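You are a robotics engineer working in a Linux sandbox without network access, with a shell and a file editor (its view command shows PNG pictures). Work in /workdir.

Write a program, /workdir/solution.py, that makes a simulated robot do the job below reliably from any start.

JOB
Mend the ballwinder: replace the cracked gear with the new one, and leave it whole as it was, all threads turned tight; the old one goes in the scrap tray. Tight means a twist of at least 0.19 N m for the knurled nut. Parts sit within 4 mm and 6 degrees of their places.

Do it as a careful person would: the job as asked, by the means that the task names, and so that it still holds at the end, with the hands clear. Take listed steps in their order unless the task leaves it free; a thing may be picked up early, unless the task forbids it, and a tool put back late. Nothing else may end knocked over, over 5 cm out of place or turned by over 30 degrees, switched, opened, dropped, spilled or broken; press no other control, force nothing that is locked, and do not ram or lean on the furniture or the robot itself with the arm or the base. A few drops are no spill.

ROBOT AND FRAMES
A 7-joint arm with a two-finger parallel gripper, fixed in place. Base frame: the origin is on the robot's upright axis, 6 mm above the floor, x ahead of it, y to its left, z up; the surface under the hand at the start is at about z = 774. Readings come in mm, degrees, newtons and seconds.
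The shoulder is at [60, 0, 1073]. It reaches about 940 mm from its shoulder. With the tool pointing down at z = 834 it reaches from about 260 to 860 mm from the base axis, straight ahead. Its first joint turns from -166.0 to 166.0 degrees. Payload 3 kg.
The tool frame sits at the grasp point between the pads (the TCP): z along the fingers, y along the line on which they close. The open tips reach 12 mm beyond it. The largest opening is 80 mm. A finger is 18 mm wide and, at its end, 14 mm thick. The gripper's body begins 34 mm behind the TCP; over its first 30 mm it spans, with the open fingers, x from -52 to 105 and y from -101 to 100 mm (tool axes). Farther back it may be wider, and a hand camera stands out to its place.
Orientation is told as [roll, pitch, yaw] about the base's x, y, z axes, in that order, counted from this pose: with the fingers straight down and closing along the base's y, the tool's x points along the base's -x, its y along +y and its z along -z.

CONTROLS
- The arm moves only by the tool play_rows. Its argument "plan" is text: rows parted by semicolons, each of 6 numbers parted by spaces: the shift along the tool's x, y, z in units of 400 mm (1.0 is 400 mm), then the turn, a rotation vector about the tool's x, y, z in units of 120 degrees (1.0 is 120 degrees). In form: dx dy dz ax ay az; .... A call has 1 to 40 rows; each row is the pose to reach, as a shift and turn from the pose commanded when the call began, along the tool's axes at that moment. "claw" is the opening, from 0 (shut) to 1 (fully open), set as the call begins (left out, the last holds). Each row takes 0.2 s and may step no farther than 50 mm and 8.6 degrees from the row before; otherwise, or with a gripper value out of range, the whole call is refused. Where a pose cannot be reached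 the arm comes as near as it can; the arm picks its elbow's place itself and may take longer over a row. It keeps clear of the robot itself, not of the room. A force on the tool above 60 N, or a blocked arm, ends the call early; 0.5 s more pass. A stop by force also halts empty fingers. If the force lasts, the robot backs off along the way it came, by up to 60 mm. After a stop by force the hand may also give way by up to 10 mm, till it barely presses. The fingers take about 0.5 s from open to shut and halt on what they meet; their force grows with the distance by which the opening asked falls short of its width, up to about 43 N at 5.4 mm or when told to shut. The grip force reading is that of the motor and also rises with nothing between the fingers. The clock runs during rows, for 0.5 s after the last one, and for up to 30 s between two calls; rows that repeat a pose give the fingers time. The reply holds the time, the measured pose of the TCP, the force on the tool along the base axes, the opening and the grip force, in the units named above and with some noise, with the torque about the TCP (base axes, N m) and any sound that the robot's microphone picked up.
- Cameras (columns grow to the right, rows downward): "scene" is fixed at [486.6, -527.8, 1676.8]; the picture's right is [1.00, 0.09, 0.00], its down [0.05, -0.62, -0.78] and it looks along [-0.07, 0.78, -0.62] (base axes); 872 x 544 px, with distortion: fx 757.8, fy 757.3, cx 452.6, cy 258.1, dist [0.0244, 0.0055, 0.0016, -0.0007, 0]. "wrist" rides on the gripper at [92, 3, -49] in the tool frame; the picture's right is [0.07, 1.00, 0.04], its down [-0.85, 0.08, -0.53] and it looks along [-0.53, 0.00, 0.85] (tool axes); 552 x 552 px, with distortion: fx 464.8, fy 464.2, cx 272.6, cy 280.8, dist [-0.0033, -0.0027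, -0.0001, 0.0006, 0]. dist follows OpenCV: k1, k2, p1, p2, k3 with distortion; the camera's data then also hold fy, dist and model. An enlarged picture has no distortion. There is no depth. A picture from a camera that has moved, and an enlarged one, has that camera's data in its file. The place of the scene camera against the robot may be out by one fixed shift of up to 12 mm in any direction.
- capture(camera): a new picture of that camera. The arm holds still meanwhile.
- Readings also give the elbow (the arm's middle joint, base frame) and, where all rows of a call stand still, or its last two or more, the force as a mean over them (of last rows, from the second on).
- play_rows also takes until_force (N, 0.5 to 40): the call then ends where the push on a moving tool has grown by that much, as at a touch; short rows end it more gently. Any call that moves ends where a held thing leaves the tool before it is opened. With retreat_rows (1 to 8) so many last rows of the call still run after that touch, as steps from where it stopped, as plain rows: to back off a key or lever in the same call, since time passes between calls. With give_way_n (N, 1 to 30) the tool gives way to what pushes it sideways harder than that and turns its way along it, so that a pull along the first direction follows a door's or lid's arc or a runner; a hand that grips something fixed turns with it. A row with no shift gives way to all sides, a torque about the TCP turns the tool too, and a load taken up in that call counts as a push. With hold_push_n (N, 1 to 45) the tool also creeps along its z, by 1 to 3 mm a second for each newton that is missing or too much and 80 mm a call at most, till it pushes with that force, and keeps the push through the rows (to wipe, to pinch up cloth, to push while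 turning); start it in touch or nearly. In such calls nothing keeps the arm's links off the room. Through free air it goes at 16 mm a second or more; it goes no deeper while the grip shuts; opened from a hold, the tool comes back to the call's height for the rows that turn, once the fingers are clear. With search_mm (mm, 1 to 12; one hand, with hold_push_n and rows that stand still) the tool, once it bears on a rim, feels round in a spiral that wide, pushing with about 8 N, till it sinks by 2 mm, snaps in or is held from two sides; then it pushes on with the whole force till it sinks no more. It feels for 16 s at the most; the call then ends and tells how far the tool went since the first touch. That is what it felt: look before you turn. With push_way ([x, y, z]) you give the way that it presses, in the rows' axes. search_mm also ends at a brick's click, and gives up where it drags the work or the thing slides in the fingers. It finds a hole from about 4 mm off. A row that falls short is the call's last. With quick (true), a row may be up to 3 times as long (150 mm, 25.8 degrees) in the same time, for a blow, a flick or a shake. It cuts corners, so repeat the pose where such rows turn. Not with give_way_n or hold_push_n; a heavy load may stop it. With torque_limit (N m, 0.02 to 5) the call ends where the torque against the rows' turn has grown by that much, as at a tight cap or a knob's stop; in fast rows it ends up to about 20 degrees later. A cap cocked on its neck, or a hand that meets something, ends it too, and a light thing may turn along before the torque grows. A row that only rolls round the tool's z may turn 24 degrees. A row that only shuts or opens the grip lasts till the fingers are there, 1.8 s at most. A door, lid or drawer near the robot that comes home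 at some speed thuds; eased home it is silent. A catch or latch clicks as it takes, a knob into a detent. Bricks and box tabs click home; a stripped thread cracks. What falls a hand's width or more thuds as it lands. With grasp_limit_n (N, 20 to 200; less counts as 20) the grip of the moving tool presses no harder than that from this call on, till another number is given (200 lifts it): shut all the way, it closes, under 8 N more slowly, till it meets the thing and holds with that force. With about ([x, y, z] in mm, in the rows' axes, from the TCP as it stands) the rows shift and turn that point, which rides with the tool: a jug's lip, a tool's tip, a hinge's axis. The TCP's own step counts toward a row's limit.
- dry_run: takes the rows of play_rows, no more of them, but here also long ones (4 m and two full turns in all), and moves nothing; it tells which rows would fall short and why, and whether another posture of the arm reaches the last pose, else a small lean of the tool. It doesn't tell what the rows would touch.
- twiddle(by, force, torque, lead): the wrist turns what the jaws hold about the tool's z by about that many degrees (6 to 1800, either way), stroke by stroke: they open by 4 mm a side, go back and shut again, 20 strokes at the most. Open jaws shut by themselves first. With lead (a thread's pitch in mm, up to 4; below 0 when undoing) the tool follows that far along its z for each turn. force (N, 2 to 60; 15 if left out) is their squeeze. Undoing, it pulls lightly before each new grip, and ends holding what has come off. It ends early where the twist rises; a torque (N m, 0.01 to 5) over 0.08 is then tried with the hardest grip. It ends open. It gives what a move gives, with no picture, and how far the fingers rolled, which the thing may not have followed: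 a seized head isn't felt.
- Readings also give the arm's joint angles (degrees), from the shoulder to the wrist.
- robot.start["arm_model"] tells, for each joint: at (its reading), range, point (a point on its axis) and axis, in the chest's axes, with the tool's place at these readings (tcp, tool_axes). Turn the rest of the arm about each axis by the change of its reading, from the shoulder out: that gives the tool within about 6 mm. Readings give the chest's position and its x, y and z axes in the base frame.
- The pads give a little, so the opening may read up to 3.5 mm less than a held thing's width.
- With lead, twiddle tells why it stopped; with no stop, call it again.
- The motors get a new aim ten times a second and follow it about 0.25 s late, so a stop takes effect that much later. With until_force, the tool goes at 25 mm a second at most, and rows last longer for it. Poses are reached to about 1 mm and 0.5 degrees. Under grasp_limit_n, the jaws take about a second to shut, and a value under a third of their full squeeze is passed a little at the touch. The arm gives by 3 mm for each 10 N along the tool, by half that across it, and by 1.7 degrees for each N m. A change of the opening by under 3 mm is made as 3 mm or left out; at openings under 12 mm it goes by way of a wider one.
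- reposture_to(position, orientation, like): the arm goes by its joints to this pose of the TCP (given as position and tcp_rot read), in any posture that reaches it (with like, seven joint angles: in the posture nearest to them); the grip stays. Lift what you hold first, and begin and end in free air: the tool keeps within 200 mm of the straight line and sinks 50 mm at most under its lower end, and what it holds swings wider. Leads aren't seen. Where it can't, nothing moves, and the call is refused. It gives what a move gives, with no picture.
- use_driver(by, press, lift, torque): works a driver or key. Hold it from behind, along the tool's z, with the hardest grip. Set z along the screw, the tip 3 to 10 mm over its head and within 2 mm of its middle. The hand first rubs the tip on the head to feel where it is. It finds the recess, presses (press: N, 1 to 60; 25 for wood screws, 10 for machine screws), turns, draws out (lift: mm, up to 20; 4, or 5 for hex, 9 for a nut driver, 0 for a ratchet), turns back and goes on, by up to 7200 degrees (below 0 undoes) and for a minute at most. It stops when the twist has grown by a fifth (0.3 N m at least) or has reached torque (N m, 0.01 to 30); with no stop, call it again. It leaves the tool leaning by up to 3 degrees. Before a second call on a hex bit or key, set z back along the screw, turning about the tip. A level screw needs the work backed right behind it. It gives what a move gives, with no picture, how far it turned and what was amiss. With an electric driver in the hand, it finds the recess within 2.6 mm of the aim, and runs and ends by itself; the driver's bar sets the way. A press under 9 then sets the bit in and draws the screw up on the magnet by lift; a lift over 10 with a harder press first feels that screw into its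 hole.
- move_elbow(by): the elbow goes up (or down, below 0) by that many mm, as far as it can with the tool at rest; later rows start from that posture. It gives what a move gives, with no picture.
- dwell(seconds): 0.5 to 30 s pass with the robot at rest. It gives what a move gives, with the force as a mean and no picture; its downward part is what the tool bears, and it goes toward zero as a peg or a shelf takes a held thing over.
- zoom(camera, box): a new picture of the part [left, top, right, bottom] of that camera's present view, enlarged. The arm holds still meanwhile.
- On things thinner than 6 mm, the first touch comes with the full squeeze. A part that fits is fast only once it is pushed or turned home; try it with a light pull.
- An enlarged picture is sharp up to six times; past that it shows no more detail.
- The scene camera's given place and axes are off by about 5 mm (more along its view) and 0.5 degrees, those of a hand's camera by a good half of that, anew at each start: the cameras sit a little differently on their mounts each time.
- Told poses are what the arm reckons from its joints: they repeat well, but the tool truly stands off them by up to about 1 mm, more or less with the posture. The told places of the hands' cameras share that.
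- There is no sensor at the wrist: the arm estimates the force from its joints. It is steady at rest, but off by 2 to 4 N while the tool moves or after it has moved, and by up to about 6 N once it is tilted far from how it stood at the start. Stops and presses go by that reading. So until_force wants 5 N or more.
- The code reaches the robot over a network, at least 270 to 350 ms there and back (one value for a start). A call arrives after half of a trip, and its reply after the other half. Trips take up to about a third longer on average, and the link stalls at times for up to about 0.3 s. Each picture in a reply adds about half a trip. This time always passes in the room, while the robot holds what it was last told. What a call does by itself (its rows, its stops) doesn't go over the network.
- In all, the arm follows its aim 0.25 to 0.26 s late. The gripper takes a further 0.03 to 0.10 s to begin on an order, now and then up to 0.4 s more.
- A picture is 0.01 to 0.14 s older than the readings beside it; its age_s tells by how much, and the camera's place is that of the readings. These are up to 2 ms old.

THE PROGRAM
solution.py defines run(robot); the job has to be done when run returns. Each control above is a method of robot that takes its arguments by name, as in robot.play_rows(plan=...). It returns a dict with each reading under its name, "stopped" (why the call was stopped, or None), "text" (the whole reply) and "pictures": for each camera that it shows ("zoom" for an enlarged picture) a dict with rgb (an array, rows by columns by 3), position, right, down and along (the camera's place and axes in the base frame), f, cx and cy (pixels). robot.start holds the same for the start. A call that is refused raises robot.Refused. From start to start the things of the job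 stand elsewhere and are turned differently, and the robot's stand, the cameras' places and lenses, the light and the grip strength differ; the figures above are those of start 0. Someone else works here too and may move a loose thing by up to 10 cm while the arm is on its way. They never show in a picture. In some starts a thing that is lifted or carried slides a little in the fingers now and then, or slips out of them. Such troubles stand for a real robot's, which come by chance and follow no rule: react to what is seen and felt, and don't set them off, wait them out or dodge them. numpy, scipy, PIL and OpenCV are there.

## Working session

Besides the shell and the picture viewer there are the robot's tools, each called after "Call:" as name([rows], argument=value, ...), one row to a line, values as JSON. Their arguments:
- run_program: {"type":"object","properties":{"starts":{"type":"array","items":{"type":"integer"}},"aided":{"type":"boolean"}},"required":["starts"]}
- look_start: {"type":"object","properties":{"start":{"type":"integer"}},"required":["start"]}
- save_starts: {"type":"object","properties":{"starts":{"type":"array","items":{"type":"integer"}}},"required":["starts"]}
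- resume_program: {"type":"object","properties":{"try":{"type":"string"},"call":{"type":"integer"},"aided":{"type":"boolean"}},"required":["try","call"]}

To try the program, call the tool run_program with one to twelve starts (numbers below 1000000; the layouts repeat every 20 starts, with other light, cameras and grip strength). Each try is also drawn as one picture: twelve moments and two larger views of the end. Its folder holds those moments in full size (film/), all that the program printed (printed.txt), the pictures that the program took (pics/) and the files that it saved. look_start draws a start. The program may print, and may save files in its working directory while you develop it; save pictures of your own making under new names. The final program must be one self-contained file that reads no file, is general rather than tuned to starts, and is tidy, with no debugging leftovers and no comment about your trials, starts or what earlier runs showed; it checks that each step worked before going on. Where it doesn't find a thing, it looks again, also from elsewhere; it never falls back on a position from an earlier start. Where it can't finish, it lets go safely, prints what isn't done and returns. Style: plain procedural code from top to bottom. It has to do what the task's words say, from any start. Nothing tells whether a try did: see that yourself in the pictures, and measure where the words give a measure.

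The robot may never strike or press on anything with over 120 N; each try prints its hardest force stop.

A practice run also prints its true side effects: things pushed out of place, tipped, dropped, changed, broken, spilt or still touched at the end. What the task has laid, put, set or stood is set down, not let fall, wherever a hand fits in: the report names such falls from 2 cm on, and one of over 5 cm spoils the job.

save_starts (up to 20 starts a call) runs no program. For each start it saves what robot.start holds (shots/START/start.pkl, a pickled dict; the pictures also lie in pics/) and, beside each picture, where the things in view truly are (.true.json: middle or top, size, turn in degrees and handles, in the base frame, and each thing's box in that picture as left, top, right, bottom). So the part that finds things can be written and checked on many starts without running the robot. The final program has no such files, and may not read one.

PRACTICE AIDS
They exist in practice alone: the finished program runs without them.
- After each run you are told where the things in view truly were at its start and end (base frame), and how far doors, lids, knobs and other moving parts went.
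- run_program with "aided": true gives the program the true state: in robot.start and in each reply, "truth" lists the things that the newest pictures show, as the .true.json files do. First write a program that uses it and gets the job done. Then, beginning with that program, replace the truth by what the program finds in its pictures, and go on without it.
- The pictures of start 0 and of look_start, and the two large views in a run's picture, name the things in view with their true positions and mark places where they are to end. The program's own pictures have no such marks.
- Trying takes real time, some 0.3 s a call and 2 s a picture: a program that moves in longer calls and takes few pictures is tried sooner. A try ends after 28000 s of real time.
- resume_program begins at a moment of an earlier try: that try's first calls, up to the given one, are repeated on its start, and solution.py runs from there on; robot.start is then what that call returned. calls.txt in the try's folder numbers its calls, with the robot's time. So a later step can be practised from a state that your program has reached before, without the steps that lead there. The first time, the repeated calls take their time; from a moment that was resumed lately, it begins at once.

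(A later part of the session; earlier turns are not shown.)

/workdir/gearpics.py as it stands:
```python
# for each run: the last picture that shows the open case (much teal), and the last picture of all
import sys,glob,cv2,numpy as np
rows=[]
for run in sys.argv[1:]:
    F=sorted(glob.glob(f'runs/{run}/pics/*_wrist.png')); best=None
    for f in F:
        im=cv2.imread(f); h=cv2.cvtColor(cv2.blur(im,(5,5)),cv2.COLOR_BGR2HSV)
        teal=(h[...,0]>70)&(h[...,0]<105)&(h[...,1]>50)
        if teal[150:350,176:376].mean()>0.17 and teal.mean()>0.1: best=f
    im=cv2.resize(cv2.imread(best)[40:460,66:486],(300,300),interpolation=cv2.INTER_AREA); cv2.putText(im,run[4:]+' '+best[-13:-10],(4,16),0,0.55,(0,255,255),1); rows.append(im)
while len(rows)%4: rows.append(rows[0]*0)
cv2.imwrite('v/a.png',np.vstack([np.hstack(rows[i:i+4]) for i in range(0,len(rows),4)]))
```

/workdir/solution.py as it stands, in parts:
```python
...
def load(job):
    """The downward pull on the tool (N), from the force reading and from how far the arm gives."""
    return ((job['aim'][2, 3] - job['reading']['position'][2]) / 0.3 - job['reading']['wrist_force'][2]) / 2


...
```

View /workdir/v/a.png

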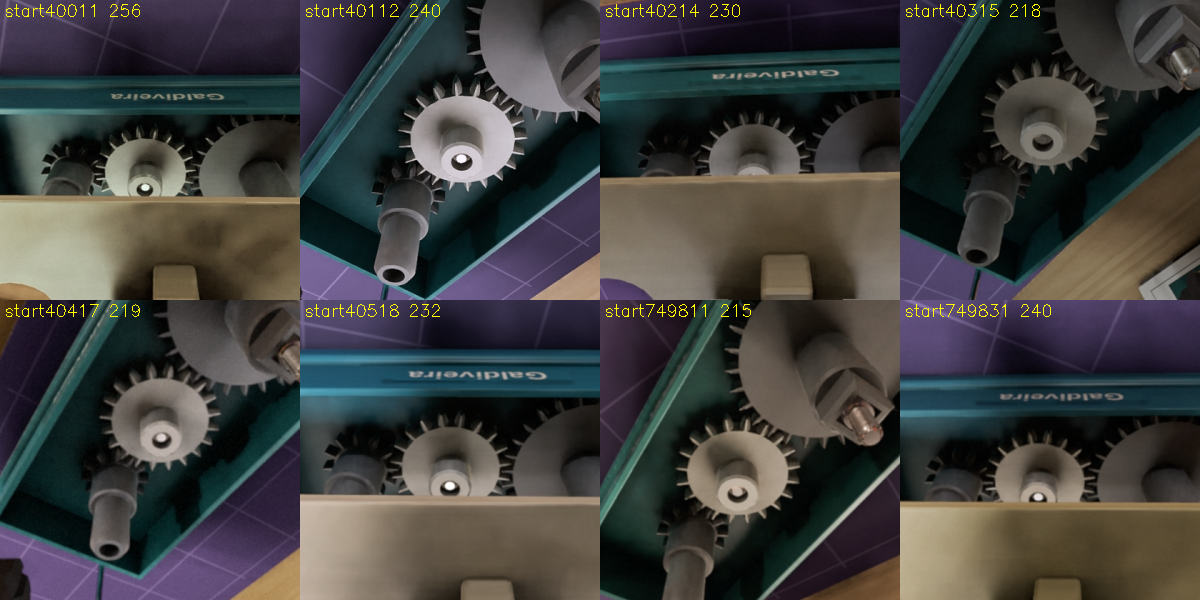

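Call:
resume_program(try="078_start40011", call=432, aided=true)

```text
start 40011: the program ran to its end; ended at 1116 s after 31 calls; force stops 0; side effects: the hand isn't clear of ww crank; picture: runs/079_start40011/film.png
truly, at the start (base frame, mm): ballwinder base middle [577.0, -145.0, 845.0], turned -67.0 degrees; large gear middle [553.0, -89.0, 847.0], turned -67.0 degrees; new gear middle [497.0, -358.0, 815.0], turned 24.0 degrees; gear cover middle [572.0, -134.0, 851.0], turned -67.0 degrees; winding spool middle [592.0, -179.0, 887.0], turned -67.0 degrees; crank middle [543.0, -68.0, 882.0], turned 113.0 degrees; knurled nut middle [553.0, -89.0, 883.0], turned -67.0 degrees; scrap top [627.0, 61.0, 808.0], turned -99.0 degrees; small orange t-shirt middle [403.0, 254.0, 813.0], its own corners (two of the hem, then the upper outer ends) [[407.0, 175.0, 782.0], [399.0, 247.0, 782.0], [502.0, 302.0, 782.0], [325.0, 200.0, 782.0]], the middle of its top edge [426.0, 338.0, 786.0], 20% lying open; scrap tray middle [627.0, 61.0, 814.0], turned -99.0 degrees; button blank middle [436.0, 429.0, 784.0], turned -88.0 degrees; iron heat dial middle [747.0, 188.0, 860.0], turned to 0.0 degrees (shut 0.0, open 270.0); coat button middle [578.0, 393.0, 788.0], turned -79.0 degrees
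truly, at the end (base frame, mm): ballwinder base middle [577.0, -142.0, 845.0], turned -66.0 degrees; large gear middle [553.0, -87.0, 847.0], turned -66.0 degrees; gear cover middle [574.0, -131.0, 851.0], turned -66.0 degrees; winding spool middle [593.0, -176.0, 887.0], turned -65.0 degrees; crank middle [545.0, -65.0, 883.0], turned 110.0 degrees; knurled nut middle [552.0, -86.0, 883.0], turned -17.0 degrees; purple project board middle [577.0, -184.0, 792.0], turned -89.0 degrees; ballwinder leaflet middle [883.0, -104.0, 913.0], turned -91.0 degrees; iron heat dial middle [747.0, 188.0, 860.0], turned to 0.0 degrees (shut 0.0, open 270.0); iron middle [732.0, 188.0, 856.0], turned -1.0 degrees; small orange t-shirt middle [403.0, 254.0, 813.0], its own corners (two of the hem, then the upper outer ends) [[407.0, 175.0, 782.0], [399.0, 247.0, 782.0], [502.0, 302.0, 782.0], [325.0, 200.0, 782.0]], the middle of its top edge [426.0, 338.0, 786.0], 20% lying open
truly, parts that move: iron heat dial turns from 0 (shut) to 270 (open) degrees: 0 at the start, 0 to 0 on the way, 0 at the end; starch bottle trigger turns from 0 (shut) to 20 (open) degrees: -0 at the start, -0 to -0 on the way, -0 at the end
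lower 0.0
0.01 twist 0.17 nut -9.0 cover -66.0 w 25.0
-2 twist 0.27 nut -11.0 cover -66.0 w 25.0
-2 twist 0.38 nut -12.0 cover -66.0 w 24.6
-3 twist 0.30 nut -15.0 cover -66.0 w 24.6
-3 twist 0.44 nut -16.0 cover -66.0 w 24.6
-4 twist 0.47 nut -17.0 cover -66.0 w 24.6
-4 twist 0.38 nut -17.0 cover -66.0 w 24.6
```

```bash
cd /workdir && cp final_v15.py solution.py && md5sum solution.py
```

```text
1077d1f7eaa45670a19df5e3938fea8d  solution.py
```

Call:
run_program(starts=[50619,50720,50801,50905,51010,51103])

```text
start 50619: the program ran to its end; ended at 892 s after 378 calls; force stops 0; side effects: none; picture: runs/080_start50619/film.png
truly, at the start (base frame, mm): ballwinder base middle [567.0, 270.0, 849.0], turned -28.0 degrees; large gear middle [515.0, 297.0, 851.0], turned -28.0 degrees; new gear middle [612.0, 104.0, 820.0], turned -126.0 degrees; gear cover middle [557.0, 275.0, 854.0], turned -28.0 degrees; winding spool middle [598.0, 253.0, 889.0], turned -28.0 degrees; crank middle [496.0, 308.0, 885.0], turned 152.0 degrees; knurled nut middle [515.0, 297.0, 885.0], turned -28.0 degrees; scrap top [431.0, 472.0, 813.0], turned 130.0 degrees; purple project board middle [563.0, 267.0, 797.0], turned -49.0 degrees
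truly, at the end (base frame, mm): ballwinder base middle [567.0, 271.0, 849.0], turned -27.0 degrees; large gear middle [515.0, 298.0, 851.0], turned -24.0 degrees; gear cover middle [557.0, 277.0, 854.0], turned -27.0 degrees; winding spool middle [599.0, 255.0, 889.0], turned -29.0 degrees; crank middle [495.0, 306.0, 885.0], turned 156.0 degrees; knurled nut middle [515.0, 298.0, 885.0], turned 56.0 degrees; cracked gear middle [432.0, 474.0, 824.0], turned -50.0 degrees; scrap top [432.0, 474.0, 813.0], turned 130.0 degrees; purple project board middle [564.0, 269.0, 797.0], turned -49.0 degrees; scrap tray middle [432.0, 474.0, 819.0], turned 130.0 degrees; ballwinder leaflet middle [705.0, 580.0, 917.0], turned -48.0 degrees; starch bottle trigger middle [901.0, 399.0, 965.0], turned to -0.0 degrees (shut 0.0, open 20.0)
truly, parts that move: starch bottle trigger turns from 0 (shut) to 20 (open) degrees: -0 at the start, -0 to -0 on the way, -0 at the end; iron heat dial turns from 0 (shut) to 270 (open) degrees: 0 at the start, 0 to 0 on the way, 0 at the end; bobbin winder start key slides from 0 (shut) to 2 (open) mm: -0 at the start, -0 to -0 on the way, -0 at the end
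Trouble: the fingers did not close on the cover.
The nut is tightened with about 0.38 N m.
The ballwinder is mended and the cracked gear is in the scrap tray.

start 50720: the program ran to its end; ended at 1122 s after 487 calls; force stops 0; side effects: none; picture: runs/080_start50720/film.png
truly, at the start (base frame, mm): ballwinder base middle [538.0, 400.0, 839.0], turned -52.0 degrees; large gear middle [501.0, 448.0, 841.0], turned -52.0 degrees; new gear middle [640.0, 238.0, 809.0], turned 65.0 degrees; gear cover middle [531.0, 410.0, 845.0], turned -52.0 degrees; winding spool middle [560.0, 372.0, 880.0], turned -52.0 degrees; crank middle [487.0, 466.0, 876.0], turned 128.0 degrees; knurled nut middle [501.0, 448.0, 876.0], turned -52.0 degrees; scrap top [451.0, 605.0, 802.0], turned 164.0 degrees
truly, at the end (base frame, mm): ballwinder base middle [537.0, 403.0, 839.0], turned -52.0 degrees; large gear middle [501.0, 451.0, 841.0], turned -51.0 degrees; gear cover middle [531.0, 413.0, 845.0], turned -52.0 degrees; winding spool middle [560.0, 375.0, 880.0], turned -54.0 degrees; crank middle [487.0, 468.0, 876.0], turned 129.0 degrees; knurled nut middle [501.0, 451.0, 876.0], turned -25.0 degrees; cracked gear middle [452.0, 607.0, 813.0], turned -16.0 degrees; scrap top [452.0, 606.0, 802.0], turned 164.0 degrees; purple project board middle [570.0, 410.0, 786.0], turned -44.0 degrees; scrap tray middle [452.0, 606.0, 808.0], turned 164.0 degrees; ballwinder leaflet middle [715.0, 714.0, 907.0], turned -44.0 degrees; iron heat dial middle [409.0, 814.0, 853.0], turned to 0.0 degrees (shut 0.0, open 270.0)
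truly, parts that move: iron heat dial turns from 0 (shut) to 270 (open) degrees: 0 at the start, 0 to 0 on the way, 0 at the end; starch bottle trigger turns from 0 (shut) to 20 (open) degrees: -0 at the start, -0 to -0 on the way, -0 at the end
The nut is tightened with about 0.48 N m.
The ballwinder is mended and the cracked gear is in the scrap tray.

start 50801: the program ran to its end; ended at 842 s after 350 calls; force stops 0; side effects: none; picture: runs/080_start50801/film.png
truly, at the start (base frame, mm): ballwinder base middle [491.0, 290.0, 852.0], turned -34.0 degrees; large gear middle [439.0, 325.0, 853.0], turned -34.0 degrees; new gear middle [577.0, 78.0, 821.0], turned 115.0 degrees; gear cover middle [481.0, 297.0, 857.0], turned -34.0 degrees; winding spool middle [522.0, 269.0, 894.0], turned -34.0 degrees; crank middle [420.0, 339.0, 890.0], turned 146.0 degrees; knurled nut middle [439.0, 325.0, 890.0], turned -34.0 degrees; scrap top [375.0, 484.0, 814.0], turned 130.0 degrees; small orange t-shirt middle [84.0, 498.0, 818.0], its own corners (two of the hem, then the upper outer ends) [[137.0, 438.0, 788.0], [86.0, 490.0, 788.0], [132.0, 597.0, 787.0], [58.0, 407.0, 787.0]], the middle of its top edge [51.0, 578.0, 791.0], 20% lying open; iron heat dial middle [395.0, 660.0, 865.0], turned to 0.0 degrees (shut 0.0, open 270.0); scrap tray middle [375.0, 484.0, 820.0], turned 130.0 degrees; iron middle [383.0, 651.0, 862.0], turned 38.0 degrees; coat button middle [135.0, 715.0, 793.0], turned -40.0 degrees; coat button middle [161.0, 735.0, 793.0], turned -64.0 degrees; button dish middle [137.0, 738.0, 800.0], turned -142.0 degrees; coat button middle [114.0, 741.0, 793.0], turned -49.0 degrees
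truly, at the end (base frame, mm): ballwinder base middle [490.0, 292.0, 852.0], turned -33.0 degrees; large gear middle [438.0, 326.0, 853.0], turned -35.0 degrees; gear cover middle [480.0, 298.0, 857.0], turned -33.0 degrees; winding spool middle [522.0, 271.0, 894.0], turned -32.0 degrees; crank middle [419.0, 339.0, 890.0], turned 145.0 degrees; knurled nut middle [437.0, 326.0, 890.0], turned 22.0 degrees; cracked gear middle [377.0, 487.0, 825.0], turned 6.0 degrees; scrap top [376.0, 487.0, 814.0], turned 130.0 degrees; purple project board middle [506.0, 255.0, 798.0], turned -50.0 degrees; scrap tray middle [376.0, 487.0, 820.0], turned 130.0 degrees; ballwinder leaflet middle [683.0, 518.0, 919.0], turned -52.0 degrees; iron heat dial middle [395.0, 660.0, 865.0], turned to 0.0 degrees (shut 0.0, open 270.0); starch bottle trigger middle [834.0, 328.0, 966.0], turned to -0.0 degrees (shut 0.0, open 20.0); iron middle [383.0, 651.0, 862.0], turned 38.0 degrees
truly, parts that move: iron heat dial turns from 0 (shut) to 270 (open) degrees: 0 at the start, 0 to 0 on the way, 0 at the end; starch bottle trigger turns from 0 (shut) to 20 (open) degrees: -0 at the start, -0 to -0 on the way, -0 at the end; bobbin winder start key slides from 0 (shut) to 2 (open) mm: -0 at the start, -0 to -0 on the way, -0 at the end
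The nut is tightened with about 0.29 N m.
The ballwinder is mended and the cracked gear is in the scrap tray.

start 50905: the program ran to its end; ended at 1086 s after 484 calls; force stops 0; side effects: none; picture: runs/080_start50905/film.png
truly, at the start (base frame, mm): ballwinder base middle [552.0, 344.0, 835.0], turned -35.0 degrees; large gear middle [504.0, 378.0, 836.0], turned -35.0 degrees; new gear middle [648.0, 149.0, 805.0], turned -153.0 degrees; gear cover middle [542.0, 351.0, 840.0], turned -35.0 degrees; winding spool middle [581.0, 324.0, 875.0], turned -35.0 degrees; crank middle [485.0, 391.0, 871.0], turned 145.0 degrees; knurled nut middle [504.0, 378.0, 871.0], turned -35.0 degrees; scrap top [447.0, 515.0, 799.0], turned 12.0 degrees
truly, at the end (base frame, mm): ballwinder base middle [551.0, 345.0, 835.0], turned -34.0 degrees; large gear middle [503.0, 379.0, 836.0], turned -31.0 degrees; gear cover middle [542.0, 352.0, 840.0], turned -34.0 degrees; winding spool middle [581.0, 325.0, 875.0], turned -38.0 degrees; crank middle [484.0, 389.0, 871.0], turned 149.0 degrees; knurled nut middle [503.0, 379.0, 871.0], turned -74.0 degrees; cracked gear middle [450.0, 519.0, 809.0], turned 13.0 degrees; scrap top [449.0, 517.0, 799.0], turned 12.0 degrees; purple project board middle [582.0, 327.0, 783.0], turned -46.0 degrees; scrap tray middle [449.0, 517.0, 805.0], turned 12.0 degrees; ballwinder leaflet middle [709.0, 652.0, 904.0], turned -45.0 degrees; starch bottle trigger middle [898.0, 477.0, 952.0], turned to -0.0 degrees (shut 0.0, open 20.0); iron heat dial middle [405.0, 756.0, 851.0], turned to 0.0 degrees (shut 0.0, open 270.0)
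truly, parts that move: starch bottle trigger turns from 0 (shut) to 20 (open) degrees: -0 at the start, -0 to -0 on the way, -0 at the end; iron heat dial turns from 0 (shut) to 270 (open) degrees: 0 at the start, 0 to 0 on the way, 0 at the end; presser foot lever turns from 0 (shut) to 50 (open) degrees: 48 at the start, 48 to 48 on the way, 48 at the end; bobbin winder start key slides from 0 (shut) to 2 (open) mm: -0 at the start, -0 to -0 on the way, -0 at the end
The nut is tightened with about 0.41 N m.
The ballwinder is mended and the cracked gear is in the scrap tray.

start 51010: the program ran to its end; ended at 900 s after 387 calls; force stops 0; side effects: none; picture: runs/080_start51010/film.png
truly, at the start (base frame, mm): ballwinder base middle [580.0, 473.0, 853.0], turned -23.0 degrees; large gear middle [523.0, 497.0, 855.0], turned -23.0 degrees; new gear middle [671.0, 281.0, 823.0], turned -86.0 degrees; gear cover middle [569.0, 478.0, 859.0], turned -23.0 degrees; winding spool middle [614.0, 458.0, 896.0], turned -23.0 degrees; crank middle [502.0, 507.0, 891.0], turned 157.0 degrees; knurled nut middle [523.0, 497.0, 892.0], turned -23.0 degrees; scrap top [477.0, 629.0, 816.0], turned -1.0 degrees; small orange t-shirt middle [148.0, 651.0, 820.0], its own corners (two of the hem, then the upper outer ends) [[208.0, 599.0, 790.0], [151.0, 643.0, 790.0], [182.0, 756.0, 790.0], [134.0, 558.0, 790.0]], the middle of its top edge [104.0, 726.0, 794.0], 20% lying open
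truly, at the end (base frame, mm): ballwinder base middle [580.0, 475.0, 853.0], turned -23.0 degrees; large gear middle [523.0, 499.0, 855.0], turned -22.0 degrees; gear cover middle [569.0, 480.0, 859.0], turned -23.0 degrees; winding spool middle [615.0, 460.0, 896.0], turned -24.0 degrees; crank middle [502.0, 507.0, 891.0], turned 158.0 degrees; knurled nut middle [523.0, 499.0, 892.0], turned 144.0 degrees; cracked gear middle [480.0, 633.0, 827.0], turned -1.0 degrees; scrap top [480.0, 632.0, 816.0], turned -1.0 degrees; purple project board middle [611.0, 449.0, 800.0], turned -42.0 degrees; scrap tray middle [480.0, 632.0, 822.0], turned -1.0 degrees; ballwinder leaflet middle [739.0, 749.0, 921.0], turned -44.0 degrees; iron heat dial middle [434.0, 853.0, 868.0], turned to 0.0 degrees (shut 0.0, open 270.0); iron middle [424.0, 842.0, 864.0], turned 46.0 degrees
truly, parts that move: iron heat dial turns from 0 (shut) to 270 (open) degrees: 0 at the start, 0 to 0 on the way, 0 at the end; starch bottle trigger turns from 0 (shut) to 20 (open) degrees: -0 at the start, -0 to -0 on the way, -0 at the end; bobbin winder start key slides from 0 (shut) to 2 (open) mm: -0 at the start, -0 to -0 on the way, -0 at the end
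The nut is tightened with about 0.55 N m.
The ballwinder is mended and the cracked gear is in the scrap tray.

start 51103: the program ran to its end; ended at 1038 s after 441 calls; force stops 0; side effects: none; picture: runs/080_start51103/film.png
truly, at the start (base frame, mm): ballwinder base middle [215.0, 607.0, 834.0], turned -16.0 degrees; large gear middle [159.0, 622.0, 835.0], turned -16.0 degrees; new gear middle [440.0, 521.0, 804.0], turned 150.0 degrees; gear cover middle [204.0, 610.0, 839.0], turned -16.0 degrees; winding spool middle [250.0, 597.0, 874.0], turned -16.0 degrees; crank middle [137.0, 628.0, 869.0], turned 164.0 degrees; knurled nut middle [159.0, 622.0, 870.0], turned -16.0 degrees; scrap top [17.0, 624.0, 798.0], turned 3.0 degrees; scrap tray middle [17.0, 624.0, 803.0], turned 3.0 degrees; small orange t-shirt middle [-227.0, 412.0, 802.0], its own corners (two of the hem, then the upper outer ends) [[-148.0, 416.0, 772.0], [-221.0, 408.0, 772.0], [-276.0, 511.0, 772.0], [-173.0, 335.0, 772.0]], the middle of its top edge [-311.0, 435.0, 776.0], 20% lying open; iron heat dial middle [-162.0, 756.0, 850.0], turned to 0.0 degrees (shut 0.0, open 270.0); iron middle [-162.0, 741.0, 846.0], turned 90.0 degrees; purple project board middle [258.0, 580.0, 782.0], turned 3.0 degrees
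truly, at the end (base frame, mm): ballwinder base middle [212.0, 608.0, 834.0], turned -16.0 degrees; large gear middle [155.0, 624.0, 835.0], turned -13.0 degrees; gear cover middle [201.0, 611.0, 839.0], turned -16.0 degrees; winding spool middle [246.0, 599.0, 874.0], turned -17.0 degrees; crank middle [134.0, 628.0, 869.0], turned 166.0 degrees; knurled nut middle [155.0, 624.0, 870.0], turned -30.0 degrees; cracked gear middle [18.0, 626.0, 808.0], turned 3.0 degrees; scrap top [17.0, 624.0, 798.0], turned 3.0 degrees; purple project board middle [258.0, 581.0, 782.0], turned 3.0 degrees; scrap tray middle [17.0, 624.0, 803.0], turned 3.0 degrees; ballwinder leaflet middle [130.0, 893.0, 903.0], turned 0.0 degrees; starch bottle trigger middle [394.0, 892.0, 951.0], turned to -0.0 degrees (shut 0.0, open 20.0); iron heat dial middle [-162.0, 756.0, 850.0], turned to 0.0 degrees (shut 0.0, open 270.0); tape measure middle [459.0, 792.0, 804.0], turned -87.0 degrees; iron middle [-162.0, 741.0, 846.0], turned 90.0 degrees; starch bottle middle [415.0, 914.0, 883.0], turned 46.0 degrees
truly, parts that move: iron heat dial turns from 0 (shut) to 270 (open) degrees: 0 at the start, 0 to 0 on the way, 0 at the end; starch bottle trigger turns from 0 (shut) to 20 (open) degrees: -0 at the start, -0 to -0 on the way, -0 at the end; bobbin winder start key slides from 0 (shut) to 2 (open) mm: -0 at the start, -0 to -0 on the way, -0 at the end
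Trouble: the fingers did not close on the cover.
The nut is tightened with about 0.58 N m.
The ballwinder is mended and the cracked gear is in the scrap tray.
```

```bash
cd /workdir && python3 gearpics.py $(ls runs | grep ^080_) && python3 - <<'E'
import glob,json,cv2,numpy as np
g=cv2.imread('v/a.png'); g=np.hstack([g[:300],g[300:,:600]]); rows=[cv2.resize(g,(1200,200),interpolation=cv2.INTER_AREA)]
for run in ('078_start749811','080_start50619','080_start51103','078_start40214'):
    F=sorted(glob.glob(f'runs/{run}/pics/*_wrist.png')); N=[int(f[-13:-10]) for f in F]
    A=[np.array(json.load(open(f[:-3]+'json'))['along'][:2]) for f in F]; Y=[np.degrees(np.arctan2(a[1],a[0])) for a in A]
    k=[i for i in range(len(F)-3) if N[i]>80 and all(abs((Y[i+j+1]-Y[i+j])%360-80)<25 for j in range(3))]
    print(run,[N[i] for i in k])
    if k:
        ims=[cv2.resize(cv2.imread(F[i]),(200,200),interpolation=cv2.INTER_AREA) for i in (k[0]-3,k[0]-2,k[0]-1,k[0]+1,k[0]+4,k[0]+5)]
        cv2.putText(ims[0],run[9:],(4,16),0,0.55,(0,255,255),1); rows.append(np.hstack(ims))
cv2.imwrite('v/a.png',np.vstack(rows))
E
cmp solution.py final_v15.py && cmp solution.py runs/080_start51103/solution.py && grep -c "^def run" solution.py; grep -n "open(\|pickle\|truth" solution.py
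```

```text
078_start749811 [230, 427]
080_start50619 [230]
080_start51103 [234]
078_start40214 [154, 290]
1
```

View /workdir/v/a.png

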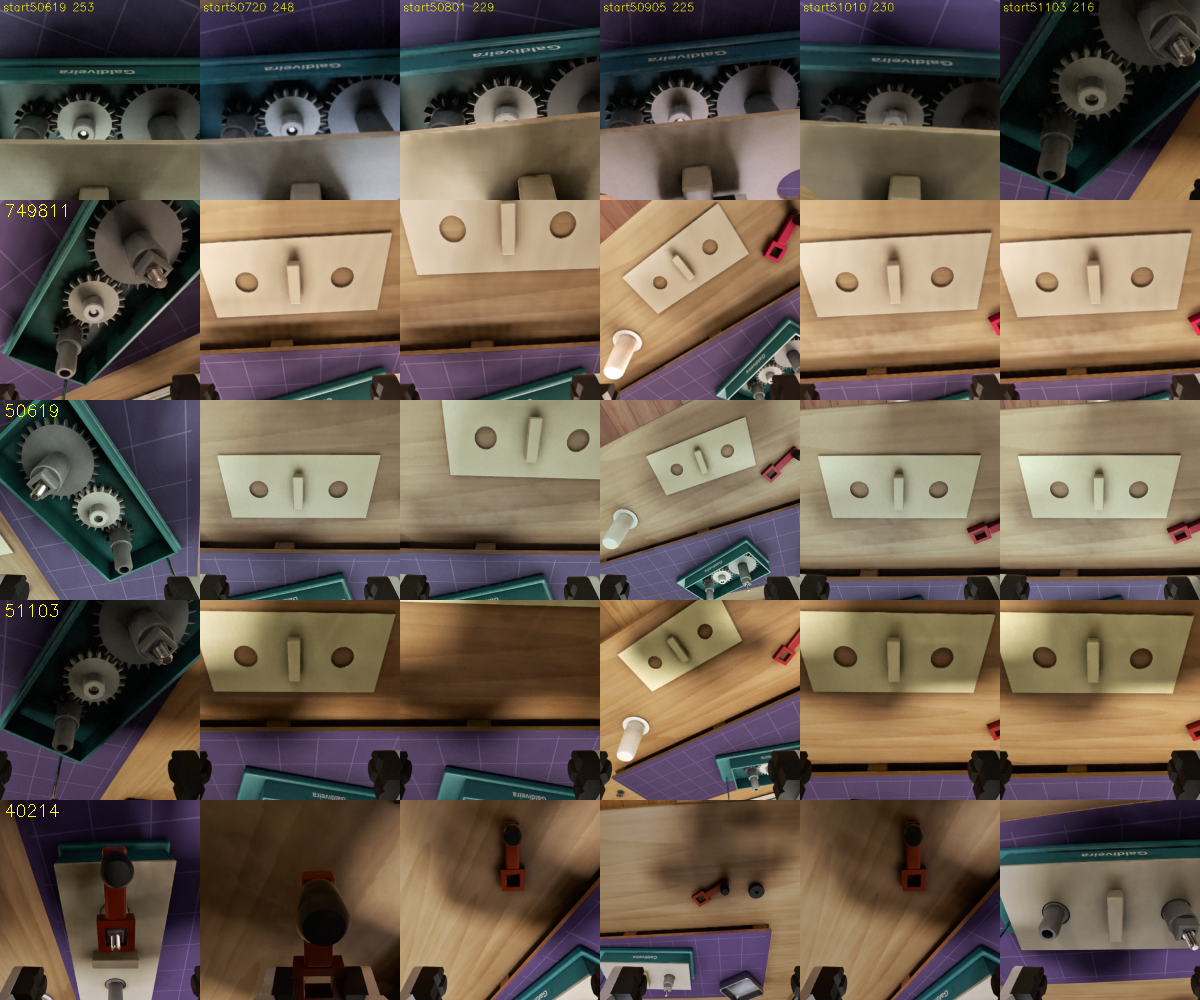

